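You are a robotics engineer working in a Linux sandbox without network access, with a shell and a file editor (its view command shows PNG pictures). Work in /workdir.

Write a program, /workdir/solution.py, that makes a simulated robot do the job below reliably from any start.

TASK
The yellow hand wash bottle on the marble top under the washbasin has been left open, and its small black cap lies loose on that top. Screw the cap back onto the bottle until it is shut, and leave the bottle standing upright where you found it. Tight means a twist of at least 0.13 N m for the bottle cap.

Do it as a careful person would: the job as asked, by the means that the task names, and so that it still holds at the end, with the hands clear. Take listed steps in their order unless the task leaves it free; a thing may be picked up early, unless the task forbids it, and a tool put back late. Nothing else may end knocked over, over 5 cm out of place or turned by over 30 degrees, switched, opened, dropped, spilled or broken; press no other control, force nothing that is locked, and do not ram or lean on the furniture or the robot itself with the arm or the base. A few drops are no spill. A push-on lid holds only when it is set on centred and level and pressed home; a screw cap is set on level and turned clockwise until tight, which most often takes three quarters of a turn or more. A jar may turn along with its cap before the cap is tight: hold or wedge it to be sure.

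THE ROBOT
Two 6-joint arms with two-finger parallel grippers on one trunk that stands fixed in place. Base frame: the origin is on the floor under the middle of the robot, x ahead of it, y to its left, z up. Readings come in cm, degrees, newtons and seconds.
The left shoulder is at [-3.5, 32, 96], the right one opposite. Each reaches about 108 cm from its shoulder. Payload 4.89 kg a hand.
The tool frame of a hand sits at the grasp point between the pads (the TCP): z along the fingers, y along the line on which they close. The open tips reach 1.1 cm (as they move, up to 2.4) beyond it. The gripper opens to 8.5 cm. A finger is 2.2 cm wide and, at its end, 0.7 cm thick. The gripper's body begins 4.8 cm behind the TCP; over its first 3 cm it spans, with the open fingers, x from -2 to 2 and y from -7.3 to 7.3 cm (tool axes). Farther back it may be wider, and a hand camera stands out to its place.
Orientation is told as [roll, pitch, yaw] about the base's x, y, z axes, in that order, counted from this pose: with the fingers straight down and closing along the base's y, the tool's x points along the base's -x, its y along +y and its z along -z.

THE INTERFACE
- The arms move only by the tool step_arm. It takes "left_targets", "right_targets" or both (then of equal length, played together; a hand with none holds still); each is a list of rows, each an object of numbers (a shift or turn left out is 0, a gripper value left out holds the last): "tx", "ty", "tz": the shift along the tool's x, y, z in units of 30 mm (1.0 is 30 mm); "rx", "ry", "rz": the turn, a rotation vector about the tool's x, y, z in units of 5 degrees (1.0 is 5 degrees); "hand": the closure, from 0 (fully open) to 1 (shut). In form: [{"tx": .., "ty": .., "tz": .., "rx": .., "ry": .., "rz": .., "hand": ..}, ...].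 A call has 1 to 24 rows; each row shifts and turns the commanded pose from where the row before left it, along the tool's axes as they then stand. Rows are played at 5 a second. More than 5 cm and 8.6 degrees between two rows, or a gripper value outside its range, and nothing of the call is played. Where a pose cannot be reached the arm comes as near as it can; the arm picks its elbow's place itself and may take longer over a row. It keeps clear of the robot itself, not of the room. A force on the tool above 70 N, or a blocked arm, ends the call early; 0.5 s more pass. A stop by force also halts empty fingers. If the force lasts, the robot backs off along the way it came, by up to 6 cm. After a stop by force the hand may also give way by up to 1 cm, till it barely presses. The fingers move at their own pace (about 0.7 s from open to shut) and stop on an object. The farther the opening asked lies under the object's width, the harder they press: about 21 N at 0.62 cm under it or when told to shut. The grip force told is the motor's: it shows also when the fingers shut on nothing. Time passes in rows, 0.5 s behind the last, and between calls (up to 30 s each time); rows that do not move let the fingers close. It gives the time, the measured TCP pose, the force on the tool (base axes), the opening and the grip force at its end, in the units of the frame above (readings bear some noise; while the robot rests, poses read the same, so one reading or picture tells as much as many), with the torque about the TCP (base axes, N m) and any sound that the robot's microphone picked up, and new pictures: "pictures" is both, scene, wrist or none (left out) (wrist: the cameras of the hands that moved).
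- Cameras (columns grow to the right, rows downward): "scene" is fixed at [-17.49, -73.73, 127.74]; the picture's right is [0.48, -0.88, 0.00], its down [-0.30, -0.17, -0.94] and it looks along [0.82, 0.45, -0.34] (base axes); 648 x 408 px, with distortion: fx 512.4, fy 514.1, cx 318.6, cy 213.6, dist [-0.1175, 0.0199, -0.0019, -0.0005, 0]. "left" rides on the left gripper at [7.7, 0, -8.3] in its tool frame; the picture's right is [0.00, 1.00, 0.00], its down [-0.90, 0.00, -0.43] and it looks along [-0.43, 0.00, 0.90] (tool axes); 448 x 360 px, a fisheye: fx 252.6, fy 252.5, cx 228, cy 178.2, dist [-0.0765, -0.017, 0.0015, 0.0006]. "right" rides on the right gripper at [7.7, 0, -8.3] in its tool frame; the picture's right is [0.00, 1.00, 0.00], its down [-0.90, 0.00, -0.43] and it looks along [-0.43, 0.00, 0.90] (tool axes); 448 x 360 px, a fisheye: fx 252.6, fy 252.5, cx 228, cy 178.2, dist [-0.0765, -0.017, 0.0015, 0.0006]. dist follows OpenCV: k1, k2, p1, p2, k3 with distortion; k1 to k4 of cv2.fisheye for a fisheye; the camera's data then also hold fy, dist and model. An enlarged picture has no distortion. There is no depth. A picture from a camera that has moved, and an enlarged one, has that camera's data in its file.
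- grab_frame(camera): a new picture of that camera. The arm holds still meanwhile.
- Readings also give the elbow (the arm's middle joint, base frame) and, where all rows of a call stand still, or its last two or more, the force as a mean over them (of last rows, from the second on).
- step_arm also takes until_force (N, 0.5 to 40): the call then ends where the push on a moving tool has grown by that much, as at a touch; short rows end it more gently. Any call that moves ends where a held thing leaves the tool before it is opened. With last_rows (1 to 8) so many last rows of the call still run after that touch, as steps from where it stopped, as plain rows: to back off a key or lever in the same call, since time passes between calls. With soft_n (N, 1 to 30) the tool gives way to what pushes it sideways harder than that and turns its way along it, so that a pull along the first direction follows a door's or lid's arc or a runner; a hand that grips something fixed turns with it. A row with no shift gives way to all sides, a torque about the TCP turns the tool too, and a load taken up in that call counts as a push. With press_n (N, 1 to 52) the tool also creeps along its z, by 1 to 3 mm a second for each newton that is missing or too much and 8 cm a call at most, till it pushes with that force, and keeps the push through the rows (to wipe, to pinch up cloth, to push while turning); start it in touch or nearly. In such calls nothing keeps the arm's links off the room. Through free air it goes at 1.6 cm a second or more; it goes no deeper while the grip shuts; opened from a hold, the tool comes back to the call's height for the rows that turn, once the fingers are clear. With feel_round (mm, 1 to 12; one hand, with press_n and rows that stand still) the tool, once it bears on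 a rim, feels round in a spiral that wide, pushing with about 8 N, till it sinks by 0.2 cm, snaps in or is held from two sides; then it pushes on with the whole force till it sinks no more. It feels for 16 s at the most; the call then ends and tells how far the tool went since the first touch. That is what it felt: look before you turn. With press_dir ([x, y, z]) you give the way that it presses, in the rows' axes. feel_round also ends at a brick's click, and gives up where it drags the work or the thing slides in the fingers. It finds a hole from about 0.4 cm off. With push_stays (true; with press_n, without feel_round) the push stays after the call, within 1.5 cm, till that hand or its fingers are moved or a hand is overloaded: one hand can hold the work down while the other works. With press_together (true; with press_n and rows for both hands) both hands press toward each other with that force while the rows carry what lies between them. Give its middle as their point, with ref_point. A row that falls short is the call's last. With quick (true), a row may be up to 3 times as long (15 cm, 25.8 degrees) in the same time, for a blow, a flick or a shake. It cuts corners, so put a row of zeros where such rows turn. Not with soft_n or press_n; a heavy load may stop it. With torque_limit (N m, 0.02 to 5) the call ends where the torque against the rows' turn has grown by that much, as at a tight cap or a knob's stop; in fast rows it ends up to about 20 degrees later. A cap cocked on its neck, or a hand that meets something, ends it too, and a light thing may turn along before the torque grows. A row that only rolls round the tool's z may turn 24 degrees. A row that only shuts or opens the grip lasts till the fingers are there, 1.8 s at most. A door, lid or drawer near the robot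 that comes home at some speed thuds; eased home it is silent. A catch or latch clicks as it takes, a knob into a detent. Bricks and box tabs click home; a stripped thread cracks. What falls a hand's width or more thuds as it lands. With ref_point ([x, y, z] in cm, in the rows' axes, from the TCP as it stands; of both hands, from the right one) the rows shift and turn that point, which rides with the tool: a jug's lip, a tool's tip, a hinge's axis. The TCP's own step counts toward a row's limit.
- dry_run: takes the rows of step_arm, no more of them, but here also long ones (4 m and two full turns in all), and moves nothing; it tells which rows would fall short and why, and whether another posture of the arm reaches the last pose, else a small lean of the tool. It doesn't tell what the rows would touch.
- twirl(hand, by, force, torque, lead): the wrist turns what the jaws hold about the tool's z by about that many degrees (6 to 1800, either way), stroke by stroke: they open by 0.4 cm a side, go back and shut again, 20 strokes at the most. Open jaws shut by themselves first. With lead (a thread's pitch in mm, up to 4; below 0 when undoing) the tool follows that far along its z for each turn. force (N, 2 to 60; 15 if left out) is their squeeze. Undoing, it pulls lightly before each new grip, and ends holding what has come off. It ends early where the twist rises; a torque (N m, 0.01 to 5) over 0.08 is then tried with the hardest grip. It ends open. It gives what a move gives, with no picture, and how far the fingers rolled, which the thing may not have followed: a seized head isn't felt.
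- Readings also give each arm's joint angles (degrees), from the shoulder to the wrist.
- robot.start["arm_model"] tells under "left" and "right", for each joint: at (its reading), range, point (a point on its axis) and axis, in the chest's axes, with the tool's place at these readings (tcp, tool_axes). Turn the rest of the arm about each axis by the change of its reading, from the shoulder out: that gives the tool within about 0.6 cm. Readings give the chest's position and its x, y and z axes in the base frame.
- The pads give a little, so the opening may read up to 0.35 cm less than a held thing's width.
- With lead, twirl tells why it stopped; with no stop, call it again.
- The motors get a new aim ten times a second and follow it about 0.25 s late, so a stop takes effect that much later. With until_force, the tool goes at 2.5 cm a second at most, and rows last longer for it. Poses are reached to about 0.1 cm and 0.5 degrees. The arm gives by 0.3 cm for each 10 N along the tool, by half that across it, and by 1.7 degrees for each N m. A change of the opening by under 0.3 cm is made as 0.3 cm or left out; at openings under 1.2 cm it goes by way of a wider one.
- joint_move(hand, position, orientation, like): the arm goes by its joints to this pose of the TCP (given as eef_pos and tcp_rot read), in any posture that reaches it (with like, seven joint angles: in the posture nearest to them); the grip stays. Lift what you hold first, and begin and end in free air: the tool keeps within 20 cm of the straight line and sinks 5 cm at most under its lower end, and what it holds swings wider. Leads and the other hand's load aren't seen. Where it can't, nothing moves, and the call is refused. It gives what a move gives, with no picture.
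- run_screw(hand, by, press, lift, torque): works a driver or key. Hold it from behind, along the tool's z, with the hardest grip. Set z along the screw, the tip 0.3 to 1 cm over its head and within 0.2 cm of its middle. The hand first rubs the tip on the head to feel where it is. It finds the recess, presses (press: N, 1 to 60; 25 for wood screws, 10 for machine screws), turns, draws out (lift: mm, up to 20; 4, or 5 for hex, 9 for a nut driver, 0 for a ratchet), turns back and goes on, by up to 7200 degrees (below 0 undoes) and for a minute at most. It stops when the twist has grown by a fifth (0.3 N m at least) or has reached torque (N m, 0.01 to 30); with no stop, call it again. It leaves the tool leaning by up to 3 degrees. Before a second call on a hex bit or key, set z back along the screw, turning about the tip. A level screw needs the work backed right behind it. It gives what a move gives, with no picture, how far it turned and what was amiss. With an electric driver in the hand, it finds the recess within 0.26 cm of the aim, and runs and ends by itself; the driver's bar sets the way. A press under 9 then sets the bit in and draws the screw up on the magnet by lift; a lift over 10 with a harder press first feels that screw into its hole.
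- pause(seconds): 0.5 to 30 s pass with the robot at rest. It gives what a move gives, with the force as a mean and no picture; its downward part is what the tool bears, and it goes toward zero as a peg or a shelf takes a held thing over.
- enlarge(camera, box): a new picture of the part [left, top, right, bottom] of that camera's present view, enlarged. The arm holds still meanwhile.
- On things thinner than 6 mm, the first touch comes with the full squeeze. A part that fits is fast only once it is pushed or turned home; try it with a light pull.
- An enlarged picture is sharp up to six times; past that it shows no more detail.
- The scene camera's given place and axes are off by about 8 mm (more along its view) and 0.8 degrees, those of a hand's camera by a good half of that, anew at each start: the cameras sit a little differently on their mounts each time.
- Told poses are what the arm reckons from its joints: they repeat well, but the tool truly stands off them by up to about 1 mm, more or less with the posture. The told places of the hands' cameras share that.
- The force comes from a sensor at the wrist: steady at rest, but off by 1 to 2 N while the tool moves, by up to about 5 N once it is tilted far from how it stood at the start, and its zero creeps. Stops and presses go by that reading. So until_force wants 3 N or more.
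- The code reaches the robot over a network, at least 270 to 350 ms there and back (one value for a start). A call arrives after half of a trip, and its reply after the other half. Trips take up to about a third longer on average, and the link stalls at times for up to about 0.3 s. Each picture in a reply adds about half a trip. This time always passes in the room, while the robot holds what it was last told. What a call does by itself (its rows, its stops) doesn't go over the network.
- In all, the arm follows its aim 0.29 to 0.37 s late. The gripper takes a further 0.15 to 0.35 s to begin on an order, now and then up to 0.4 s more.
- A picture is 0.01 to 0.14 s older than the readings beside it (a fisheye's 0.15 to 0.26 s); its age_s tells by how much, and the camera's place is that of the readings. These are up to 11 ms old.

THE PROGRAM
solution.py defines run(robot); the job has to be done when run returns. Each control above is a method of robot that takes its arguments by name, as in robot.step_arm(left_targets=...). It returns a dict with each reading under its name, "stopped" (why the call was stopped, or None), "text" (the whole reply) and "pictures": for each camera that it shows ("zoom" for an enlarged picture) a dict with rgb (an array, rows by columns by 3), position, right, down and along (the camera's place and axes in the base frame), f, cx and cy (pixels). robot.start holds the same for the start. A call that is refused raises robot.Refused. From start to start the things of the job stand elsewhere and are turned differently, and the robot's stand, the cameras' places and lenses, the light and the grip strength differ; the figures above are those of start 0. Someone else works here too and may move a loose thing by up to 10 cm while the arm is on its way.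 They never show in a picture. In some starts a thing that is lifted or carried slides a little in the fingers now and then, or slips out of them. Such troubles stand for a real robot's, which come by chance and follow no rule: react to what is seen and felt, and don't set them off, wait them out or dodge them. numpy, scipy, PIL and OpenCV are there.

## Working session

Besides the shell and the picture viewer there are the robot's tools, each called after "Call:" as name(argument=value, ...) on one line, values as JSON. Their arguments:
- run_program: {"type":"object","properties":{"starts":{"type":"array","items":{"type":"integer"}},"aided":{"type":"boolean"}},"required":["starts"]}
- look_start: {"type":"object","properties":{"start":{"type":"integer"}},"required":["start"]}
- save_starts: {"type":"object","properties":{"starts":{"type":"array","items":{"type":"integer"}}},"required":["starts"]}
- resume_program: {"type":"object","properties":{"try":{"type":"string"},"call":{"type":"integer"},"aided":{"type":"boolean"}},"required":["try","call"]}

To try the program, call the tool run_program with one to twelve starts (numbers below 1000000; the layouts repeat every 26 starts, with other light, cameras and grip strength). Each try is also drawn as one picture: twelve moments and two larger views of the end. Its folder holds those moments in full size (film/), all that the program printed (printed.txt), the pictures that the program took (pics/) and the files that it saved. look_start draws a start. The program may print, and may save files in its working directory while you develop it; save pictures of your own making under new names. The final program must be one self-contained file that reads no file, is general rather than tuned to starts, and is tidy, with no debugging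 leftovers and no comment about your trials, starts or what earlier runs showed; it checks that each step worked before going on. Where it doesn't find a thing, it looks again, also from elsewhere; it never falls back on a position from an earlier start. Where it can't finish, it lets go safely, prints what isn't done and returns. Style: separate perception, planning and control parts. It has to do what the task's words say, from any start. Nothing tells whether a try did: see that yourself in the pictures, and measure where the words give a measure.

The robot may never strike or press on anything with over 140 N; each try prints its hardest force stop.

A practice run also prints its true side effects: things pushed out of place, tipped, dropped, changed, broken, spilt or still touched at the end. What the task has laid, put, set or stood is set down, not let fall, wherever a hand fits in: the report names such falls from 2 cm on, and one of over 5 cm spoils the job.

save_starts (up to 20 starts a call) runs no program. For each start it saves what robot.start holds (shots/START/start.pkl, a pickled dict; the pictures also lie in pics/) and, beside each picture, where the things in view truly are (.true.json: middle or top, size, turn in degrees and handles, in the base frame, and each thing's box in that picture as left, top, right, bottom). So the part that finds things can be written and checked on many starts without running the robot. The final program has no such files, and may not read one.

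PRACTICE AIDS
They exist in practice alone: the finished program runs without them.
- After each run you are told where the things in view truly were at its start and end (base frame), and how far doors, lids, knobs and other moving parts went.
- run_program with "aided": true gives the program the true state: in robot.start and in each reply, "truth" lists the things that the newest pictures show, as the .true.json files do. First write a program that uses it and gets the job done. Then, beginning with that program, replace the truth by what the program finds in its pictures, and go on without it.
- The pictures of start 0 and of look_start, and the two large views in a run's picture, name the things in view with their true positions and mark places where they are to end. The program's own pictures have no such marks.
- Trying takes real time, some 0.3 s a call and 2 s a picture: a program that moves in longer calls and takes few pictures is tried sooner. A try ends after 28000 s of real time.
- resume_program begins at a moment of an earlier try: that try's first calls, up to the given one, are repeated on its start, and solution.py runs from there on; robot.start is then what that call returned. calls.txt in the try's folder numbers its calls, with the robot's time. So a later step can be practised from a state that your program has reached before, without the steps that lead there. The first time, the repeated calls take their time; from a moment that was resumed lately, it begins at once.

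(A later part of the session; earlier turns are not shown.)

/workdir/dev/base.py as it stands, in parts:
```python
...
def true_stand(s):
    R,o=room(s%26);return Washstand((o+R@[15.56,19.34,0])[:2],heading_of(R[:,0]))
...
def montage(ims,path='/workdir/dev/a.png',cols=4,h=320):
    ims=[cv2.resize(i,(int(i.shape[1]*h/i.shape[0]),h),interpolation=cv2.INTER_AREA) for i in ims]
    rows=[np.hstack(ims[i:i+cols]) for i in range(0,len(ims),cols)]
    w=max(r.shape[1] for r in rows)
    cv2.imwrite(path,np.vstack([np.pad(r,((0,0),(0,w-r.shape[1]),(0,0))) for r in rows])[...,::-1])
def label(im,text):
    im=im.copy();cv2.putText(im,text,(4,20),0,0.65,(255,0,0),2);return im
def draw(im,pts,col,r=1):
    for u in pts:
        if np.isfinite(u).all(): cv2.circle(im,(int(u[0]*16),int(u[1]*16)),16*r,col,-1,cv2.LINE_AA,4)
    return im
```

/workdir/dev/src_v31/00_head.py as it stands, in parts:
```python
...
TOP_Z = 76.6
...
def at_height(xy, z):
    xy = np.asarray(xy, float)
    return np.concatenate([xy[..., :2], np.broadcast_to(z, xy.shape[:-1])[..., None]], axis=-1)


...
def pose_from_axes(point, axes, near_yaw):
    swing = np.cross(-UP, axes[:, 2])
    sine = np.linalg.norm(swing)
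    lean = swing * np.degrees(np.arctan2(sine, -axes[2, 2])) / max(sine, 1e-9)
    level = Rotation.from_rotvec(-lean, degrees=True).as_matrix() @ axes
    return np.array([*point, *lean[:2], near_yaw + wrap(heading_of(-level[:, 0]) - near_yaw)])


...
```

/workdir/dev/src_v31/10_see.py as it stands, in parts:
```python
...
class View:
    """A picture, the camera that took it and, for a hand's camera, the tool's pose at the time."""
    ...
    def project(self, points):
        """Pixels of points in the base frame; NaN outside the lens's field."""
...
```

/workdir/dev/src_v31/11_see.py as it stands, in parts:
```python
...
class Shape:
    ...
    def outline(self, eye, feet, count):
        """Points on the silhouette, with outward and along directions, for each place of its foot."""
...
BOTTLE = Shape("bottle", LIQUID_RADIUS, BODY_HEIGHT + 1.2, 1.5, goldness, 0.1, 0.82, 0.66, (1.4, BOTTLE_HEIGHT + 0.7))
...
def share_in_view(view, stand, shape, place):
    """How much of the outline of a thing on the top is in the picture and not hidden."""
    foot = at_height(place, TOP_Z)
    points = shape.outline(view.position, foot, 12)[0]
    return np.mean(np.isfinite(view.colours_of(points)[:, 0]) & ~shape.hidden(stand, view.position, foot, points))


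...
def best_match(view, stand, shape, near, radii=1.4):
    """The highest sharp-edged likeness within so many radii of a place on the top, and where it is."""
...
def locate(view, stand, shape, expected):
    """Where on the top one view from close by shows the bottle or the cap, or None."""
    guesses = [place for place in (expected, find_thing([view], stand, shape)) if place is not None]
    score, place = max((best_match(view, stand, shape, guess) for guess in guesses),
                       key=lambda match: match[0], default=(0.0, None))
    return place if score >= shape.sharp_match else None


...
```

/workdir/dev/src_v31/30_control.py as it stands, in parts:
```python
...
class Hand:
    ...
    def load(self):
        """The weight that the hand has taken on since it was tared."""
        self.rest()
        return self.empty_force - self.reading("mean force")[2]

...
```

```bash
cd /workdir; cat dev/src/20_plan.py dev/src/21_plan.py
```

```text
# ======================================================================================
# Planning
# ======================================================================================

PINCH_OPENING = 3.8                   # round the cap or the neck
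HOLD_OPENING = 6.4                    # round the bottle's body
CAP_GRIP_Z = TOP_Z + CAP_BELOW_TCP    # TCP heights: holding the cap as it lies on the top,
CAP_LOOK_Z = TOP_Z + 4.6              # looking at it from close by,
NECK_LOOK_Z = NECK_TOP_Z + 3.7        # and hovering over the neck
CARRY_LIFT = 0.8
CARRY_LEANS = ((0.0, 12.0, 20.0, 28.0, 36.0), (44.0,), (52.0,))      # easy, steep and the last resort
SAFE_TOPPLE = (31.0, 16.0, 1.0)       # how far off upright, its side or its lid the cap may be let go
WORKING_GAP = 0.3                     # the least gap for the arms: to go on with the work,
STAYING_GAP = 0.6                     # to begin it where the bottle stands,
CHOSEN_GAP = 1.0                      # and at a place that it is carried to

WRIST_SPHERES = 4                     # the last of a hand's spheres
UPPER_ARM, FOREARM_END, WRIST_LINKS = slice(0, 8), slice(15, 20), slice(20, None)     # among an arm's spheres


def box_distance(points, low, high):
    outside = np.maximum(low - points, points - high)
    return np.linalg.norm(np.maximum(outside, 0), axis=-1) + np.minimum(outside.max(axis=-1), 0)


def post_distance(points, xy, radius, top):
    """Signed distance to an upright cylinder that ends at the height `top`."""
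    side = np.linalg.norm(points[..., :2] - xy, axis=-1) - radius
    above = points[..., 2] - top
    return np.hypot(np.maximum(side, 0), np.maximum(above, 0)) + np.minimum(np.maximum(side, above), 0)


def hand_spheres(opening):
    """Spheres [x, y, z, radius] in the tool frame that make up the gripper with its camera."""
    tip, half = tip_reach(opening), opening / 2
    knuckle = np.array([half + 1.7, tip - 5.6])
    elbow = np.array([3.75 + 0.28 * opening, -6.3 - 0.26 * opening])
    finger = [(0.75, half + 0.38, tip - 0.35, 0.35)]
    finger += [(0.4, half + 0.7, tip - back, 0.7) for back in (1.4, 2.6, 3.8)]
    finger += [(0.8, *(knuckle + share * (elbow - knuckle)), 1.2) for share in (0.0, 0.33, 0.67, 1.0)]
    spheres = [(sx * x, sy * y, z, r) for x, y, z, r in finger for sx in (-1, 1) for sy in (-1, 1)]
    for side in (-1, 1):
        spheres += [(0, side, -7.2, 2.4), (7.7, 0.7 * side, -9.4, 1.8),
                    (-4.2, side, -9.4, 1.3), (-4.2, side, -11.3, 1.3)]
    spheres += [(5, 0, -11.7, 1.2), (0, 0, -11, 3.8), (0, 0, -14, 3.8), (0, 0, -17, 3.8),
                (0, 0, -20.5, 4.3), (0, 0, -24, 4.6), (0, 0, -26.5, 4.6)]
    return np.array(spheres, float)


def placed_hand(poses, opening):
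    spheres = np.tile(hand_spheres(opening), (len(poses), 1, 1))
    spheres[..., :3] = spheres[..., :3] @ tool_axes(poses).transpose(0, 2, 1) + poses[:, None, :3]
    return spheres


def sphere_gaps(spheres, others):
    """For each of the spheres, the distance from its middle to the nearest of the others."""
    between = np.linalg.norm(spheres[..., None, :3] - others[..., None, :, :3], axis=-1)
    return (between - others[..., None, :, 3]).min(axis=-1)


class ArmModel:
    """Closed-form kinematics of one arm in the posture that it starts in (elbow up)."""

    def __init__(self, start, side):
        model = start["arm_model"][side]
        points, axes = np.array(model["point"]), np.array(model["axis"])
        self.mirror = 1.0 if side == "right" else -1.0
        self.base = np.array(start["chest position"]) + points[0] @ np.array(start["chest axes"])
        self.upper = np.linalg.norm(np.cross(points[3] - points[0], axes[1]))
        self.fore = np.linalg.norm(np.cross(points[4] - points[3], axes[1]))
        self.offset = abs((points[5] - points[0]) @ axes[1])
        self.link = abs((points[6] - points[5]) @ axes[5])
        self.tool = abs((np.array(model["tcp"]) - points[5]) @ axes[6])
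        self.ranges = np.delete(np.array(model["range"]), 2, axis=0) + [5.0, -5.0]
        self.ranges[2, 0] = 18.0          # neither a stretched elbow
        self.ranges[4] = 20.0, 155.0      # nor a straight wrist

    def bearing(self, point):
        """The yaw at which the wrist roll is in the middle of its range, fingers down at `point`."""
        away = np.asarray(point)[..., :2] - self.base[:2]
        sine = np.clip(self.offset / np.linalg.norm(away, axis=-1), -1, 1)
        return heading_of(away) - self.mirror * np.degrees(np.arcsin(sine))

    def natural_yaw(self, point, yaw):
        """The same direction as `yaw`, counted so that the wrist roll can get there."""
        return self.bearing(point) + wrap(yaw - self.bearing(point))

    def solve(self, poses):
        """Joint angles and link spheres for each of the poses."""
        axes = tool_axes(poses)
        fingers = axes[:, :, 2]
        wrist = poses[:, :3] - self.tool * fingers
        bearing = self.bearing(wrist)
        ahead = at_height(heading_vector(bearing), 0.0)
        inward = self.mirror * np.cross(UP, ahead)
        link = self.mirror * unit(np.cross(fingers, inward))
        bend = wrist - self.link * link
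        forward, height = np.sum((bend - self.base) * ahead, axis=1), bend[:, 2] - self.base[2]
        cosine = (forward ** 2 + height ** 2 - self.upper ** 2 - self.fore ** 2) / (2 * self.upper * self.fore)
        elbow = np.arccos(np.clip(cosine, -1, 1))
        shoulder = np.arctan2(forward, height) - np.arctan2(self.fore * np.sin(elbow),
                                                            self.upper + self.fore * np.cos(elbow))
        pitch = shoulder + elbow + np.arctan2(link[:, 2], np.sum(link * ahead, axis=1))
        swing = np.arccos(np.clip(np.sum(fingers * inward, axis=1), -1, 1))
        roll = np.degrees(np.arctan2(np.sum(link * axes[:, :, 1], axis=1), -np.sum(link * axes[:, :, 0], axis=1)))
        level_roll = bearing - poses[:, 5]
        roll = level_roll + wrap(roll - level_roll)
        joints = np.column_stack([self.mirror * bearing, np.degrees([shoulder, elbow, pitch, swing]).T,
                                  self.mirror * roll])

        knee = self.base + self.upper * (np.sin(shoulder)[:, None] * ahead + np.cos(shoulder)[:, None] * UP)
        side = self.offset * inward
        links = [(self.base + side, knee + side, 6.5, 8), (knee + side, knee, 6.5, 3),
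                 (knee, bend - side, 5.5, 9), (bend - 1.1 * side, bend, 5.0, 4), (bend, wrist, 4.8, 3)]
        spheres = [np.insert(np.linspace(a, b, count, axis=1), 3, radius, axis=2) for a, b, radius, count in links]
        return joints, np.concatenate(spheres, axis=1)

    def overreach(self, poses):
        """For each of the poses, by how much the worst joint is out of its range; 0 where none is."""
        joints = self.solve(poses)[0]
        return np.abs(joints - np.clip(joints, *self.ranges.T)).max(axis=1)

    def reaches(self, poses):
        """Whether the arm takes all the poses within its joints' ranges and clear of itself."""
        poses = np.atleast_2d(poses)
        if self.overreach(poses).any():
            return False
        hand, links = placed_hand(poses, HOLD_OPENING), self.solve(poses)[1]
        fingers, wrist = hand[:, :-WRIST_SPHERES], np.concatenate([hand, links[:, WRIST_LINKS]], axis=1)
        return bool(np.all(sphere_gaps(fingers, links[:, FOREARM_END]) > fingers[..., 3] + 2.3)
                    and np.all(sphere_gaps(wrist, links[:, UPPER_ARM]) > wrist[..., 3] + 3.6))

    def spheres(self, poses, opening):
        """All spheres of hand and arm in the base frame, for each of the poses."""
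        poses = np.atleast_2d(poses)
        return np.concatenate([placed_hand(poses, opening), self.solve(poses)[1]], axis=1)


class Obstacles:
    """What an arm has to keep clear of: the room and, where given, bottle, cap and the other arm."""

    def __init__(self, stand, bottle=None, cap=None, other_arm=None):
        self.stand, self.bottle, self.cap, self.other_arm = stand, bottle, cap, other_arm

    def clearance(self, arm, poses, opening):
        """The least gap over all the poses; minus infinity if the arm cannot take one of them."""
        if not arm.reaches(poses):
            return -np.inf
        spheres = arm.spheres(poses, opening)
        points, own = spheres[..., :3], self.stand.to_own(spheres[..., :3])
        gaps = [box_distance(own, *box) for box in FIXTURES.values()]
        gaps += [post_distance(own, 0.0, BASIN_RADIUS, RIM_Z), box_distance(points, *ROBOT_BEAM)]
        if self.bottle is not None:
            gaps.append(post_distance(points, self.bottle, BOTTLE_RADIUS, TOP_Z + BODY_HEIGHT + 0.5))
            gaps.append(post_distance(points, self.bottle, CAP_RADIUS, NECK_TOP_Z + 0.6))
        if self.cap is not None:
            gaps.append(post_distance(points, self.cap, CAP_RADIUS, TOP_Z + CAP_HEIGHT))
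        if self.other_arm is not None:
            gaps.append(sphere_gaps(spheres, self.other_arm) - 1.0)
        return float((np.min(gaps, axis=0) - spheres[..., 3]).min())

    def path_clearance(self, arm, waypoints, opening, from_outside=False):
        """The least gap along the waypoints; `from_outside` lets them lead back in from out of the usual reach."""
        poses = subdivide(waypoints, 1.5, 8.0)
        if from_outside:
            excess = arm.overreach(poses)
            leading_in = (np.linalg.norm(poses[:, :3] - poses[0, :3], axis=1) < 6.0) & (excess < excess[0] + 2.0)
            while len(poses) > 1 and leading_in[-len(poses)] and not arm.reaches(poses[0]):
                poses = poses[1:]
        return self.clearance(arm, poses, opening)


def best_of(candidates, least):
    """The candidate of the highest merit among the (gap, cost, candidate) whose gap is enough."""
    fitting = [(min(gap, 2.0) - cost, item) for gap, cost, item in candidates if gap >= least]
    return max(fitting, key=lambda entry: entry[0])[1] if fitting else None


def plan_route(arm, obstacles, start, goal, opening, margin):
    """Waypoints from start to goal that keep clear of the obstacles, by the margin if they can; or None."""
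    def detours():
        yield []
        for height in (*(max(start[2], goal[2]) + np.array([0.0, 3.0, 7.0])), 100.0, 106.0, 113.0):
            over_start, over_goal = raised(start, height - start[2]), raised(goal, height - goal[2])
            yield from ([over_start], [over_goal], [over_start, over_goal])
        for back in (5.0, 10.0, 16.0):
            out, into = advanced(start, -back), advanced(goal, -back)
            yield from ([out], [into], [raised(into, back)], [raised(out, back)], [out, into])
        sampler = np.random.default_rng(0)
        for _ in range(120):
            via = start + sampler.uniform(0.1, 0.9) * (goal - start)
            via[:3] += sampler.uniform([-18, -18, -4], [18, 18, 20])
            via[3:5] *= sampler.uniform(0.3, 1.0)
            yield [advanced(start, -sampler.uniform(0, 5)), via]

    at_start, at_goal = (obstacles.clearance(arm, pose, opening) for pose in (start, goal))
    if at_goal < 0.0:
        return None
    wanted = min(margin, at_goal - 0.15, at_start - 0.15 if np.isfinite(at_start) else margin)
    tried = []
    for detour in detours():
        gap = obstacles.path_clearance(arm, [start, *detour, goal], opening, from_outside=True)
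        if gap >= wanted:
            return [*detour, goal]
        tried.append((gap, 0.0, [*detour, goal]))
    return best_of(tried, 0.4)


def plan_way_out(arm, stand, start):
    """The nearest pose straight out from the wall at which the open hand is well clear of the fixtures."""
    poses = [shifted(start, at_height(-back * heading_vector(stand.yaw), 0.0)) for back in np.arange(0.0, 21.0, 2.0)]
    return max(poses, key=lambda pose: min(Obstacles(stand).clearance(arm, pose[None], FULL_OPENING), 4.0))


def plan_parking(arm, other, stand):
    """A pose on the arm's own side, as far as may be out of the other arm's way over the top; or None."""
    over_top = [make_pose([*corner, z], other.bearing(corner) + turn) for corner in top_corners(stand)
                for z in (CAP_LOOK_Z, NECK_LOOK_Z) for turn in (-90.0, 0.0, 90.0)]
    visits = [other.spheres(pose, FULL_OPENING)[0] for pose in over_top + survey_poses(stand) if other.reaches(pose)]
    obstacles = Obstacles(stand, other_arm=np.vstack(visits) if visits else None)
    candidates = []
    for outward in np.arange(-60.0, 61.0, 15.0):
        for nearer in (0.0, 6.0):
            pose = make_pose([*(arm.base[:2] + (40.0 - nearer) * heading_vector(-arm.mirror * outward)), 113.0], 0.0)
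            if Obstacles(stand).clearance(arm, pose, FULL_OPENING) >= 1.0:
                cost = (abs(outward) + nearer) / 100
                candidates.append((obstacles.clearance(arm, pose, FULL_OPENING) - 3.0, cost, pose))
    return best_of(candidates, -np.inf)


def plan_cap_grip(arm, obstacles, cap):
    """The least, the best and the greatest yaw at which the cap can be taken from above; or None."""
    yaws = arm.bearing(cap) + np.arange(-150.0, 151.0, 7.5)
    gaps = np.array([obstacles.path_clearance(
        arm, [make_pose([*cap, NECK_LOOK_Z], yaw), make_pose([*cap, CAP_GRIP_Z + 1.2], yaw)], PINCH_OPENING)
        for yaw in yaws])
    if gaps.max() < 0.3:
        return None
    stretches, _ = ndimage.label(gaps >= min(0.6, gaps.max()))
    roomy = ndimage.uniform_filter1d(np.clip(gaps, -1.0, 1.2), 5) - 0.001 * np.abs(yaws - yaws.mean())
    best = np.argmax(np.where(stretches > 0, roomy, -np.inf))
    free = yaws[stretches == stretches[best]]
    return max(free[0], yaws[best] - 45.0), yaws[best], min(free[-1], yaws[best] + 45.0)


def screwing_poses(arm, spot, heights=(NECK_TOP_Z + 1.3, NECK_LOOK_Z + 0.5)):
    yaws = arm.bearing(spot) + np.linspace(-160.0, 160.0, 11)
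    return np.array([make_pose([*spot, z], yaw) for z in heights for yaw in yaws])


def can_screw_at(arm, stand, spot, least):
    """Whether the arm can turn the cap there with this gap to the room; a wider gap asks for spare reach too."""
    beyond = spot + 1.5 * (least - WORKING_GAP) * unit(spot - arm.base[:2])
    gap = Obstacles(stand).clearance(arm, screwing_poses(arm, spot), PINCH_OPENING)
    return gap >= least and arm.reaches(screwing_poses(arm, beyond))


def plan_hold(holder, capper, stand, spot, least):
    """The pose in which the holder grips the bottle's body from the side, under the capper; or None."""
    swept = capper.spheres(screwing_poses(capper, spot, [NECK_TOP_Z + 1.3]), PINCH_OPENING)
    obstacles = Obstacles(stand, other_arm=np.unique(swept.reshape(-1, 4).round(1), axis=0))
    candidates = []
    for yaw in holder.bearing(spot) + np.arange(-75.0, 76.0, 5.0):
        for lean in (70.0, 62.0):
            grip = make_pose([*spot, TOP_Z + 8.4], yaw, lean, ahead=1.2)
            path = np.array([advanced(grip, -back) for back in (0.0, 3.0, 7.0)])
            if Obstacles(stand).clearance(holder, path, HOLD_OPENING) >= least:
                cost = abs(yaw - holder.bearing(spot)) / 150 + (70.0 - lean) / 50
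                candidates.append((obstacles.clearance(holder, path, HOLD_OPENING), cost, grip))
    return best_of(candidates, least)


def eased_spot(stand, xy, from_basin=0.5, from_wall=0.8):
    """The nearest place where the bottle keeps these gaps to the basin and the wall."""
    own = stand.to_own(xy)
    own *= np.maximum(1.0, (BASIN_RADIUS + BOTTLE_RADIUS + from_basin) / np.linalg.norm(own, axis=-1, keepdims=True))
    own[..., 0] = np.minimum(own[..., 0], TOP_HIGH[0] - BOTTLE_RADIUS - from_wall)
    return stand.to_base(own)


def plan_track(stand, start, goal, cap=None):
    """Places along which the bottle goes, just above the top and round the basin; or None."""
    count = int(np.linalg.norm(goal - start) / 1.5) + 2
    track = np.vstack([start, eased_spot(stand, np.linspace(start, goal, count), 0.9, 1.0), goal])
    if cap is not None and np.linalg.norm(track - cap, axis=1).min() < BOTTLE_RADIUS + CAP_RADIUS + 0.5:
        return None
    return track


def carrying_grips(arm, obstacles, track, leans):
    """The (gap, cost, pose) of the ways to take the bottle by its top so as to carry it along the track."""
    facing = heading_of(obstacles.stand.centre - track[0])
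    for lean in leans:
        for yaw in arm.bearing(track[0]) + np.arange(-90.0, 91.0, 10.0):
            grip = make_pose([*track[0], NECK_TOP_Z - 0.55], yaw, lean, ahead=1.2)
            along = [shifted(grip, at_height(xy - track[0], CARRY_LIFT)) for xy in track]
            ends = [grip, raised(along[-1], -CARRY_LIFT)]
            poses = np.array(along + [advanced(end, -back) for end in ends for back in (0.0, 2.0, 4.0)])
            cost = lean / 60 + abs(yaw - arm.bearing(track[0])) / 400 + abs(wrap(yaw - facing)) / 1000
            yield obstacles.clearance(arm, poses, PINCH_OPENING), cost, grip


def plan_carry(arms, stand, bottle, goal, cap, lean_grades=CARRY_LEANS):
    """The side of the first arm that can carry the bottle with the easiest lean, its grip and the track; or None."""
    track = plan_track(stand, bottle, goal, cap)
    for leans in () if track is None else lean_grades:
        for side, arm in arms.items():
            grip = best_of(carrying_grips(arm, Obstacles(stand, cap=cap), track, leans), 0.4)
            if grip is not None:
                return side, grip, track
    return None


def free_spots(stand, near):
    """Other places on the same side of the basin where the bottle stands safely, the nearest first."""
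    grid = grid_of(TOP_LOW, TOP_HIGH, 0.75).reshape(-1, 2)
    spots = stand.to_base(grid[grid[:, 1] * stand.to_own(near)[1] > 0])
    spots = spots[stand.has_room(spots, BOTTLE_RADIUS + 0.1, BOTTLE_RADIUS + 0.7)]
    spots = spots[np.argsort(np.linalg.norm(spots - near, axis=1))]
    chosen = []
    for spot in spots:
        if all(np.linalg.norm(spot - other) > 1.9 for other in [near, *chosen]):
            chosen.append(spot)
    return chosen


@dataclass
class WorkPlan:
    """Which hand takes the cap, and where the bottle has to stand for it to be set on."""
    capper: str
    capping_spot: np.ndarray


def plan_holding_spot(holder, capper, stand, bottle):
    """The place nearest to the bottle where both hands can work on it, or None."""
    for spot in [bottle, *free_spots(stand, bottle)]:
        least = STAYING_GAP if spot is bottle else CHOSEN_GAP
        if can_screw_at(capper, stand, spot, least) and plan_hold(holder, capper, stand, spot, least) is not None:
            return spot
    return None


def plan_work(arms, stand, bottle, cap, favoured):
    """The plan that moves the bottle least, keeping to the favoured hand if that costs little; or None.

    It does without the steepest lean, so that there is reach to spare for putting the bottle back.
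    """
    def can_cap_at(arm, spot):
        if not can_screw_at(arm, stand, spot, STAYING_GAP if spot is bottle else CHOSEN_GAP):
            return False
        if spot is not bottle and plan_carry(arms, stand, bottle, spot, cap, CARRY_LEANS[:-1]) is None:
            return False
        return plan_cap_grip(arm, Obstacles(stand, spot), cap) is not None

    plans = []
    for capper, holder in (("left", "right"), ("right", "left")):
        arm = arms[capper]
        if plan_cap_grip(arm, Obstacles(stand), cap) is None:
            continue
        first = next((spot for spot in [bottle, *free_spots(stand, bottle)] if can_cap_at(arm, spot)), None)
        second = None if first is None else plan_holding_spot(arms[holder], arm, stand, first)
        if second is not None:
            moves = np.linalg.norm([first - bottle, second - first], axis=1)
            cost = moves.sum() + 15.0 * np.count_nonzero(moves) - 14.0 * (capper == favoured)
            plans.append((cost, WorkPlan(capper, first)))
    return min(plans, key=lambda entry: entry[0])[1] if plans else None


def survey_poses(stand):
    """Poses from which a hand's camera overlooks the top: both strips beside the basin and the front."""
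    views = [([-14, -23, 108], 0, 15), ([-24, -4, 110], 0, 0), ([-14, 23, 108], 0, 15),
             ([-4, -27, 106], 40, 20), ([-20, -16, 104], -30, 0), ([-20, 16, 104], 30, 0)]
    return [make_pose(stand.to_base(point), stand.yaw + yaw, lean) for point, yaw, lean in views]


def plan_view(arm, camera, stand, things):
    """A pose high over the top from which the camera has all the (shape, place) in plain view; or None."""
    middle = np.mean([place for _, place in things], axis=0)
    candidates = []
    for back in (0.0, 5.0, 10.0, 16.0, 23.0):
        point = at_height(middle - back * heading_vector(stand.yaw), NECK_LOOK_Z + 3.0)
        for turn in (0.0, -30.0, 30.0, -60.0, 60.0):
            for lean in (0.0, 18.0):
                pose = make_pose(point, arm.natural_yaw(point, heading_of(stand.centre - middle) + turn), lean)
                gap = Obstacles(stand).clearance(arm, pose, PINCH_OPENING)
                if gap >= 1.0:
                    view = camera.carried_to(pose)
                    view.mask_spheres(placed_hand(pose[None], PINCH_OPENING)[0])
                    share = min(share_in_view(view, stand, shape, place) for shape, place in things)
                    candidates.append((gap, back / 20 + abs(turn) / 150 + lean / 100 - 10.0 * share, pose))
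    return best_of(candidates, 1.0)


def bottle_viewing_yaws(arm, stand, bottle):
    """Three yaws, far apart, at which the camera looks down the bottle without the basin in between."""
    middle = heading_of(stand.centre - bottle)
    yaws = [arm.natural_yaw(bottle, middle + turn) for turn in (-75.0, 0.0, 75.0)]
    return sorted(np.clip(yaws, arm.bearing(bottle) - 160.0, arm.bearing(bottle) + 160.0))


def next_try(misses, yaw):
    """Where to try the cap next, from the measured neck, given where it has not dropped on.

    The camera is least sure of the held cap along its line of sight, that is, towards the yaw.
    """
    step, play = 0.01, 0.055
    grid = grid_of([-0.35, -0.35], [0.355, 0.355], step)
    doubt = grid @ heading_vector(np.array([yaw, yaw + 90.0])).T / [0.1, 0.06]
    belief = (1.0 + np.sum(doubt ** 2, axis=-1)) ** -2.0
    for miss in misses:
        belief[np.linalg.norm(grid - miss, axis=-1) < play] *= 0.15
    chance = ndimage.gaussian_filter(belief, 0.5 * play / step)
    return grid[np.unravel_index(chance.argmax(), chance.shape)]


def top_corners(stand):
    """The roomy places on the top, between its corners and the basin."""
    low, high = TOP_LOW + 5.0, TOP_HIGH - 5.0
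    return stand.to_base([(x, y) for x in (low[0], high[0]) for y in (low[1], high[1])])


def cap_spots(stand, bottle, near):
    """The free corners of the top, where the cap can be laid down or turned over, the nearest first."""
    return sorted((spot for spot in top_corners(stand) if np.linalg.norm(spot - bottle) > 6.0),
                  key=lambda spot: np.linalg.norm(spot - near))


def cap_stances(arm, obstacles, place, yaws):
    """The (gap, yaw, lean) in which the fingers get at a cap there, their closing line being level."""
    stances = []
    for yaw in yaws:
        for lean in np.arange(-60.0, 61.0, 15.0):
            pose = make_pose([*place, TOP_Z + 2.0], yaw, lean, ahead=2.3)
            gap = obstacles.clearance(arm, np.array([pose, advanced(pose, -3.0), raised(pose, 2.0)]), PINCH_OPENING)
            if gap >= 0.5:
                stances.append((gap, yaw, lean))
    return stances


def cap_seat(leans, heights):
    """Where between the pads (tool axes) the cap's middle keeps the leaning fingers off the top; or None."""
    seats = grid_of([-0.6, 1.8], [0.65, 2.5], 0.05).reshape(-1, 2)
    cosine, sine = heading_vector(np.array(leans)).T
    depths = (tip_reach(2 * CAP_RADIUS) - seats[:, 1:]) * cosine + FINGER_WIDTH / 2 * np.abs(sine) - seats[:, :1] * sine
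    room = (np.array(heights) - depths).min(axis=1)
    best = np.argmax(10.0 * np.minimum(room, 0.2) - seats[:, 1] - np.abs(seats[:, 0]) / 2)
    return np.insert(seats[best], 1, 0.0) if room[best] > 0.12 else None


def cap_turnings(takings, layings, axis):
    """The ways to take the cap and lay it down again so that it comes to rest.

    Each is (quarter turns still to go, effort, taking, laying, pitch), where pitch is the angle from
    upright to the cap's axis as it is laid down, towards the hand's yaw.
    """
    for taking in takings:
        gap, yaw, lean = taking
        pitch = np.degrees(np.arctan2(axis[:2] @ heading_vector(yaw), axis[2]))
        if abs(axis[:2] @ heading_vector(yaw + 90.0)) < 0.1:
            for laying in layings:
                end_gap, end_yaw, end_lean = laying
                end_pitch = wrap(pitch + lean - end_lean)
                quarters = round(abs(end_pitch) / 90.0)
                topple = abs(abs(end_pitch) - 90.0 * quarters)
                if topple < SAFE_TOPPLE[quarters]:
                    effort = topple / 30 + abs(end_yaw - yaw) / 200 + np.hypot(lean, end_lean) / 100
                    yield quarters, effort - min(gap, end_gap, 1.0), taking, laying, end_pitch


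def plan_cap_move(arm, obstacles, cap, axis, spot):
    """Poses to take the cap and to lay it on the spot, as near upright as may be; or None.

    The third item is its axis as it is laid down.
    """
    around = np.arange(-165.0, 166.0, 15.0)
    sideways = [arm.natural_yaw(cap, heading_of(side * axis)) for side in (1, -1)]
    takings = cap_stances(arm, obstacles, cap, arm.bearing(cap) + around if abs(axis[2]) > 0.5 else sideways)
    layings = cap_stances(arm, obstacles, spot, arm.bearing(spot) + around)
    for quarters, _, (_, yaw, lean), (_, end_yaw, end_lean), pitch in sorted(cap_turnings(takings, layings, axis)):
        on_side = at_height(np.sign(pitch) * heading_vector(end_yaw), 0.0)
        if quarters == 1 and not any(turning[0] == 0 for turning in cap_turnings(layings, layings, on_side)):
            continue
        middles = resting_middle(cap, axis[2]), resting_middle(spot, np.cos(np.radians(pitch)))
        seat = cap_seat([lean, end_lean], [middle[2] - TOP_Z for middle in middles])
        if seat is not None:
            take, lay = make_pose(middles[0], yaw, lean), make_pose(middles[1], end_yaw, end_lean)
            take, lay = (shifted(pose, -tool_axes(pose) @ seat) for pose in (take, lay))
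            return take, lay, tool_axes(lay) @ tool_axes(take).T @ axis
    return None


def plan_cap_looks(arm, obstacles, cap):
    """A high and a low pose from which the camera looks at the cap past the basin; or None."""
    def look(heights):
        candidates = []
        for back in heights:
            for turn in (0.0, -30.0, 30.0, -60.0, 60.0):
                for lean in (0.0, 15.0):
                    pose = make_pose([*cap, TOP_Z], arm.natural_yaw(cap, facing + turn), lean, ahead=back)
                    cost = back / 4 + abs(turn) / 100 + lean / 10
                    candidates.append((obstacles.clearance(arm, pose[None], PINCH_OPENING), cost, pose))
        return best_of(candidates, 1.0)

    facing, high = heading_of(obstacles.stand.centre - cap), NECK_LOOK_Z - TOP_Z
    steep = look([high])
    return None if steep is None else (steep, look([6.0, 11.0, high]))
```

Call:
run_program(starts=[275], aided=true)

```text
start 275: the program ran to its end; ended at 484 s after 235 calls; force stops 0; side effects: none; picture: runs/036_start275/film.png
truly, at the start (base frame, cm): hand wash bottle middle [81.9, 24.6, 85.0], turned 20.0 degrees
truly, at the end (base frame, cm): hand wash bottle middle [81.9, 24.6, 85.0], turned 20.0 degrees; bar of soap middle [63.0, -37.0, 79.0], turned -90.0 degrees; soap dish middle [63.0, -37.0, 77.8], turned -90.0 degrees; sponge middle [59.0, -62.0, 78.2]; bottle cap middle [65.0, 25.0, 77.3], turned 0.0 degrees; open tin of marble wax middle [72.5, -42.5, 78.1], turned -90.0 degrees
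truly, parts that move: tap lever turns from 0 (shut) to 48 (open) degrees: 0 at the start, 0 to 0 on the way, 0 at the end; temperature knob turns from -45 (shut) to 45 (open) degrees: 0 at the start, 0 to 0 on the way, 0 at the end; vanity drawer slides from 0 (shut) to 300 (open) mm: 0 at the start, 0 to 0 on the way, 0 at the end
Setback: the bottle's neck could not be measured.
Setback: the bottle's neck could not be measured.
Setback: the bottle's neck could not be measured.
Setback: the bottle's neck could not be measured.
Setback: the bottle's neck could not be measured.
Setback: the bottle's neck could not be measured.
Setback: the bottle's neck could not be measured.
Setback: the bottle's neck could not be measured.
Setback: the bottle's neck could not be measured.
Setback: the bottle's neck could not be measured.
Not done: the cap is not on the bottle.
```

```bash
cd /workdir; cat > dev/t275.py <<'EOF'
exec(open('/workdir/dev/base.py').read())
import json
def pic(path):
    p=json.load(open(path+'.json'));p={k:(np.array(v) if isinstance(v,list) and k!='dist' else v) for k,v in p.items()}
    p['rgb']=cv2.imread(path+'.png')[...,::-1].copy();return p
def pose_of(p):
    # tool axes from camera axes
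    C=np.array([[0,1,0],[-.90,0,-.43],[-.43,0,.90]]);C/=np.linalg.norm(C,axis=1,keepdims=True)
    A=np.column_stack([p['right'],p['down'],p['along']])
    T=A@C;U,_,V=np.linalg.svd(T);T=U@V
    return pose_from_axes(p['position']-T@[7.7,0,-8.3],T,0.)
if __name__=='__main__':
    st=true_stand(275);t=np.array([81.9,24.6])
    ims=[]
    for f in sorted(glob.glob('runs/035_start275/pics/*.png'))[3:22]:
        p=pic(f[:-4]);pose=pose_of(p);v=View(p,pose)
        out=''
        if 'left' in f:
            out=(locate(v,st,BOTTLE,t),best_match(v,st,BOTTLE,t),best_match(v,st,BOTTLE,t,0.1),share_in_view(v,st,BOTTLE,t))
            im=cv2.resize(p['rgb'],None,fx=3,fy=3,interpolation=cv2.INTER_CUBIC)
            draw(im,v.project(BOTTLE.outline(v.position,at_height(t,TOP_Z),20)[0])*3+1,(0,255,0),1)
            if out[0] is not None: draw(im,v.project(BOTTLE.outline(v.position,at_height(out[0],TOP_Z),20)[0])*3+1,(255,0,0),1)
            c=(v.project(at_height(t,TOP_Z+8))*3).astype(int);x0,y0=max(c[0]-250,0),max(c[1]-250,0)
            ims.append(label(im[y0:y0+500,x0:x0+500],f[-12:]))
        print(f[-12:],pose,out)
    montage(ims,cols=3,h=500)
EOF
python dev/t275.py
```

```text
Traceback (most recent call last):
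  File "/workdir/dev/t275.py", line 13, in <module>
    st=true_stand(275);t=np.array([81.9,24.6])
  File "<string>", line 7, in true_stand
  File "/workdir/dev/cam.py", line 15, in room
    c=np.array(t['tap lever']['centre'])-[31,27.3,0]; a=0
               ~^^^^^^^^^^^^^
KeyError: 'tap lever'
```

View /workdir/dev/a.png

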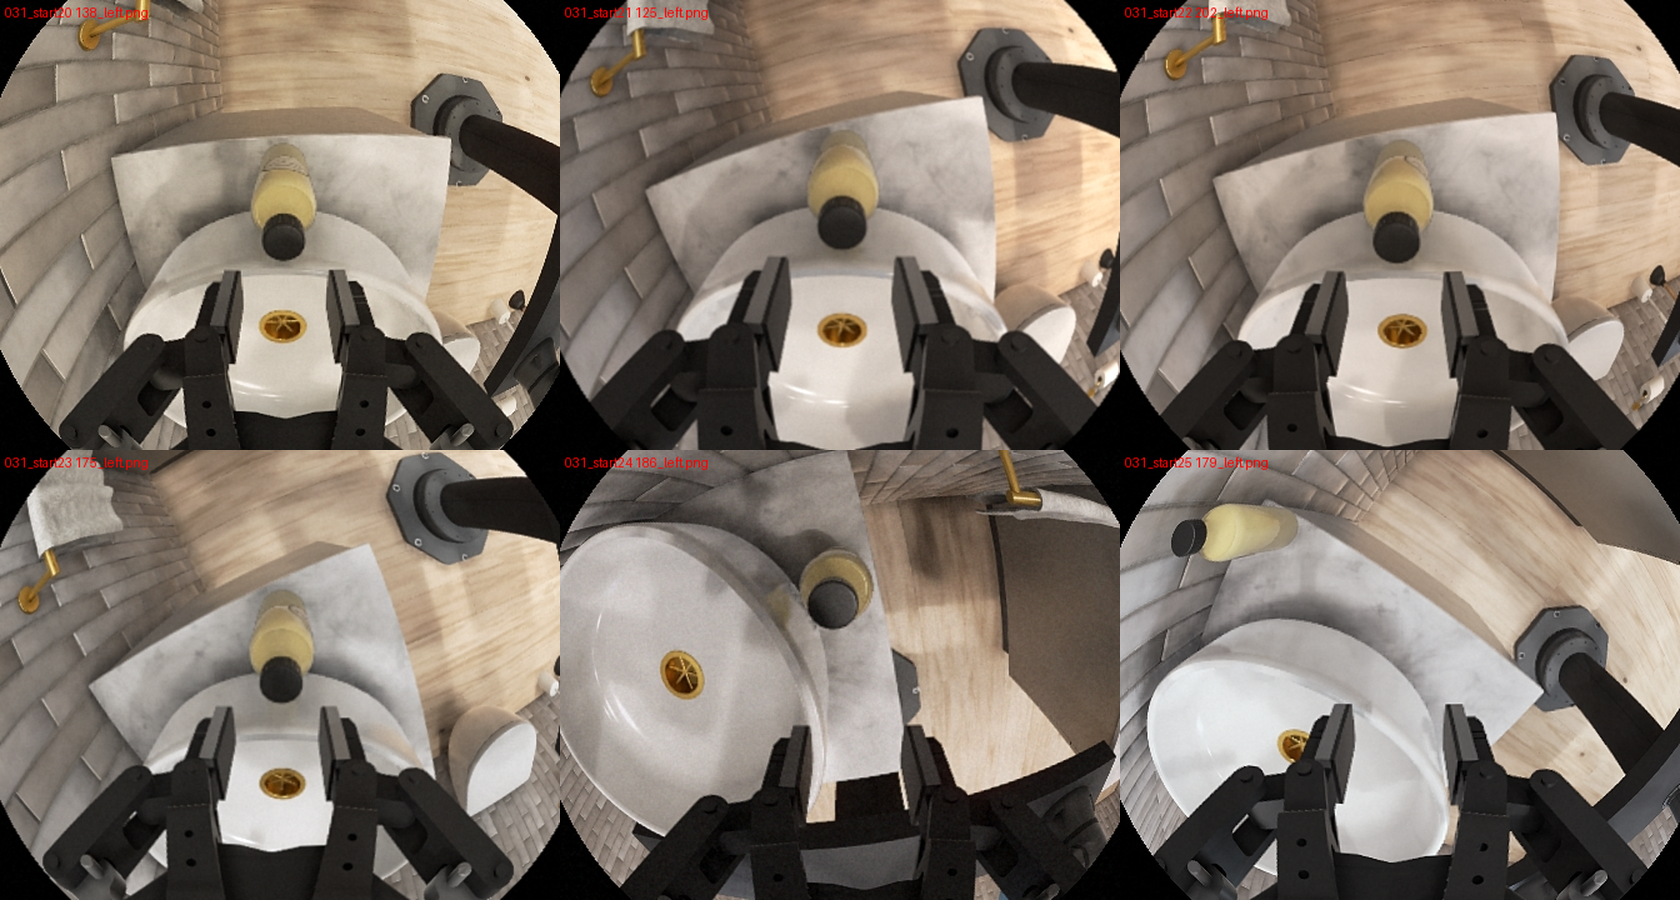

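```bash
cd /workdir; sed -i 's/st=true_stand(275)/st=Washstand(np.array([80.56,44.34]),0.)/' dev/t275.py; python dev/t275.py
```

```text
010_left.png [ 73.39  24.64 100.16  16.92  -5.91  71.17] (array([82.61, 24.41]), (np.float64(0.7395302908761161), array([82.61, 24.41])), (np.float64(0.5306400571550641), array([82.06, 24.43])), np.float64(0.8333333333333334))
015_zoom.png [  65.22   24.63   97.17   -0.01   -0.05 -123.7 ] 
019_zoom.png [65.24 24.61 97.2   0.16 -0.11 -3.92] 
023_zoom.png [ 65.21  24.68  97.18   0.07  -0.04 116.22] 
027_left.png [ 73.81  24.61 100.13  -0.18   0.06  72.49] (array([82.48, 24.86]), (np.float64(0.7305766918041088), array([82.48, 24.86])), (np.float64(0.5406229019165039), array([82.06, 24.5 ])), np.float64(0.8333333333333334))
031_left.png [ 73.63  24.62 100.14  -0.21  -0.11 131.43] (array([82.29, 24.79]), (np.float64(0.7800559997558594), array([82.29, 24.79])), (np.float64(0.7278237691739711), array([82.06, 24.76])), np.float64(0.875))
036_zoom.png [ 65.1   24.88  81.29  -0.14  -0.09 -33.42] 
040_zoom.png [65.19 24.92 81.28 -0.06 -0.16 11.26] 
044_zoom.png [65.18 24.89 81.3   0.07 -0.13 56.45] 
048_left.png [ 82.11  24.66 100.13  -0.18   0.14  95.33] (array([81.76, 27.02]), (np.float64(0.8113334973653158), array([81.77, 27.05])), (np.float64(0.7623073032924107), array([82.06, 24.76])), np.float64(0.875))
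052_zoom.png [81.54 26.84 97.18 -0.2   0.13 19.33] 
056_zoom.png [81.52 26.86 97.15 -0.24 -0.09 94.19] 
059_zoom.png [ 81.48  26.85  97.12  -0.16  -0.22 158.64] 
064_left.png [ 66.17  21.27 108.07  -0.14 -14.84  -0.26] (array([82.2 , 24.48]), (np.float64(0.9677137647356305), array([82.26, 24.52])), (np.float64(0.9563305466263382), array([82.06, 24.43])), np.float64(0.5625))
068_zoom.png [65.07 24.81 97.2  -0.09 -0.04 52.11] 
071_zoom.png [65.08 24.77 82.68 -0.1  -0.04 52.12] 
076_left.png [ 82.11  24.66 100.14  -0.01  -0.24  95.43] (array([81.76, 27.02]), (np.float64(0.856108029683431), array([81.77, 27.05])), (np.float64(0.7686788468133836), array([82.06, 24.69])), np.float64(0.875))
080_zoom.png [81.53 26.85 97.16 -0.26  0.   19.62] 
083_zoom.png [81.53 26.86 97.13 -0.12 -0.19 94.43] 
```

View /workdir/dev/a.png

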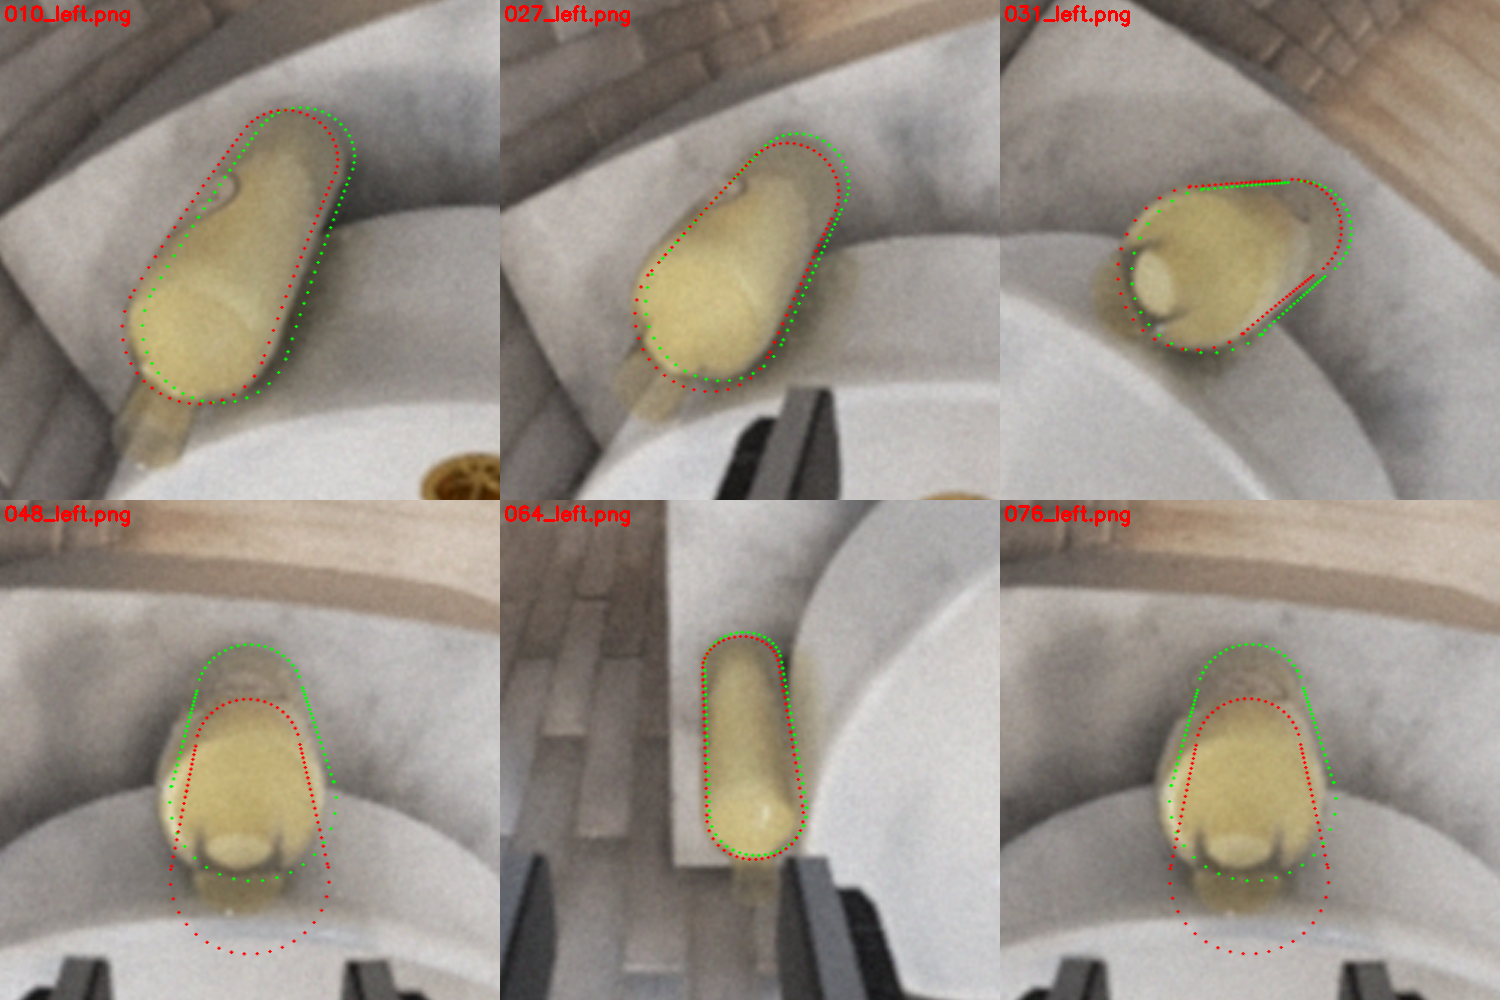

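```bash
cd /workdir; cat dev/logger.py; ls runs/*/log.pkl | wc -l; ls runs | wc -l; nproc; free -g; ls runs | tr '\n' ' '
```

```text
# ---- development logging
import pickle, sys, traceback
np.set_printoptions(suppress=True, precision=3, linewidth=200)
class Logged:
    def __init__(s, robot):
        s.r = robot; s.start = robot.start; s.Refused = robot.Refused; s.log = [('start', {}, 'start', robot.start)]; s.last = {}; s.rel = {}
    def __getattr__(s, name):
        f = getattr(s.r, name)
        def call(**k):
            r = f(**k)
            fr = sys._getframe(1); names = []
            while fr and len(names) < 8:
                names.append(fr.f_code.co_name); fr = fr.f_back
            s.log.append((name, k, '<'.join(names), r))
            for t in r.get('truth') or []:
                if t['name'] in ('hand wash bottle', 'bottle cap') and 'tilt' in t:
                    now = np.array([*t['centre'], t['tilt']]); old = s.last.get(t['name'])
                    held = [h for h in ('left', 'right') if 1.5 < r.get(h + '_gripper_width', 9) < 2.8 and r[h + '_finger_force'] > 5]
                    if held:
                        h = held[0]; ax = Rotation.from_euler("xyz", r[h + "_tcp_rot"], degrees=True).as_matrix() @ FINGERS_DOWN
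                        rel = np.array([*((now[:3] - r[h + '_eef_pos']) @ ax), t['tilt'] / 10]); o = s.rel.get(t['name'])
                        if np.hypot(*(now[:2] - r[h + '_eef_pos'][:2])) < 3:
                            if o is None: s.rel[t['name']] = rel
                            elif ('cap' in t['name'] or 'haul' in names) and (np.abs(rel - o)[[2, 3]].max() > 0.17 or np.abs(rel - o).max() > 0.27):
                                print('      INHAND', len(s.log) - 1, r.get('time_s'), t['name'][-3:], rel.round(2), names[3:5]); s.rel[t['name']] = rel
                            s.last[t['name']] = now
                            continue
                    elif 'left_gripper_width' in r: s.rel = {}
                    if old is None or np.abs(now - old).max() > 0.25:
                        print('      TRUTH', len(s.log) - 1, r.get('time_s'), t['name'][-3:], t['centre'], t['yaw'], t['tilt'])
                    s.last[t['name']] = now
            if r.get('stopped') and 'until_force' not in k: print('      STOP', len(s.log) - 1, r['stopped'][:150])
            for l in r.get('text', '').split('\n'):
                if l.startswith('heard') or 'out of reach' in l: print('      SAID', len(s.log) - 1, l[:170])
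            return r
        return call
def _wrap(owner, name, show):
    f = owner[name] if isinstance(owner, dict) else getattr(owner, name)
    def g(*a, **k):
        r = f(*a, **k); t = show(r, *a)
        if t is not None: print(' ', len(_L.log) - 1, name, *t)
        return r
    owner.__setitem__(name, g) if isinstance(owner, dict) else setattr(owner, name, g)
def _true(name):
    return next((np.array(v[:3]) for k, v in _L.last.items() if k.endswith(name)), np.zeros(3))
_G = globals()
_wrap(_G, 'plan_work', lambda r, arms, st, b, c, f: (r and (r.capper, st.to_own(b).round(1), st.to_own(r.capping_spot).round(1)) or (None, st.to_own(b), st.to_own(c))) if _L.__dict__.setdefault('lp', None) != (_L.__dict__.__setitem__('lp', r and (r.capper, r.capping_spot is b)) or _L.lp) or r is None else None)
_wrap(_G, 'fit_mount', lambda r, s: ('cap', r[0].round(2), 'mount', r[1].round(2), round(r[2], 3)))
_wrap(_G, 'measure_bottle', lambda r, v, n: (r, _true('wash bottle')[:2]))
_wrap(_G, 'measure_held_cap', lambda r, v, st: (r if r is None else r.round(2), 'z %.2f' % (v.tcp[2] - r[2] - NECK_TOP_Z) if r is not None else ''))
_wrap(Job, 'final_twist', lambda r, job: (round(r, 3), 'turned', round(job.turned), 'grips', job.capper.reading('finger_force'), job.holder.reading('finger_force')))
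_wrap(Job, 'glance', lambda r, job, v: None if len(r) == (1 if job.cap_is_on else 2) and np.linalg.norm(job.bottle - _true('wash bottle')[:2]) < 0.5 else ([x.name for x in r], job.bottle, job.cap))
_run = run
def run(robot):
    global _L
    L = _L = Logged(robot)
    try: _run(L)
    except RuntimeError as e: print(e)
    except Exception: traceback.print_exc(file=sys.stdout)
    finally:
        pickle.dump(L.log, open('log.pkl', 'wb'))
        print('calls', len(L.log), 'time', max(x[3].get('time_s', 0) for x in L.log))

_wrap(_G, 'examine_cap', lambda r, v, n: (r, 'true', _L.last.get('bottle cap')))
_wrap(Job, 'shift_cap', lambda r, j, a, b: ('lean', np.hypot(*a[3:5]).round(), np.hypot(*b[3:5]).round(), 'yaw', (b[5] - a[5]).round()))
70
114
2
               total        used        free      shared  buff/cache   available
Mem:               3           0           3           0           0           3
Swap:              0           0           0
002_start2 003_start4 004_start4 005_start0 005_start1 005_start13 005_start2 005_start3 005_start5 005_start6 005_start7 006_start4 007_start4 008_start4 009_start4 010_start4 011_start1 012_start1 015_start1 016_start1 017_start0 017_start1 018_start1 019_start2 019_start3 019_start4 019_start5 019_start6 019_start7 020_start2 020_start3 020_start5 020_start6 021_start0 021_start1 021_start10 021_start11 021_start12 021_start13 021_start4 021_start7 021_start8 021_start9 022_start27 022_start28 022_start32 022_start37 023_start26 023_start34 023_start38 023_start53 023_start54 023_start58 024_start34 024_start4 024_start53 024_start64 025_start60 025_start65 026_start39 026_start65 026_start78 026_start90 027_start104 027_start105 027_start106 027_start107 027_start108 027_start109 028_start110 028_start111 028_start112 028_start113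 028_start114 028_start115 028_start116 028_start117 028_start130 028_start136 028_start137 028_start143 029_start131 029_start141 029_start162 030_start14 030_start15 030_start16 030_start17 030_start18 030_start19 031_start20 031_start21 031_start22 031_start23 031_start24 031_start25 033_start29 033_start39 033_start48 034_start44 034_start74 035_start260 035_start263 035_start266 035_start267 035_start272 035_start273 035_start275 035_start278 035_start282 035_start283 035_start284 035_start285 036_start275 
```

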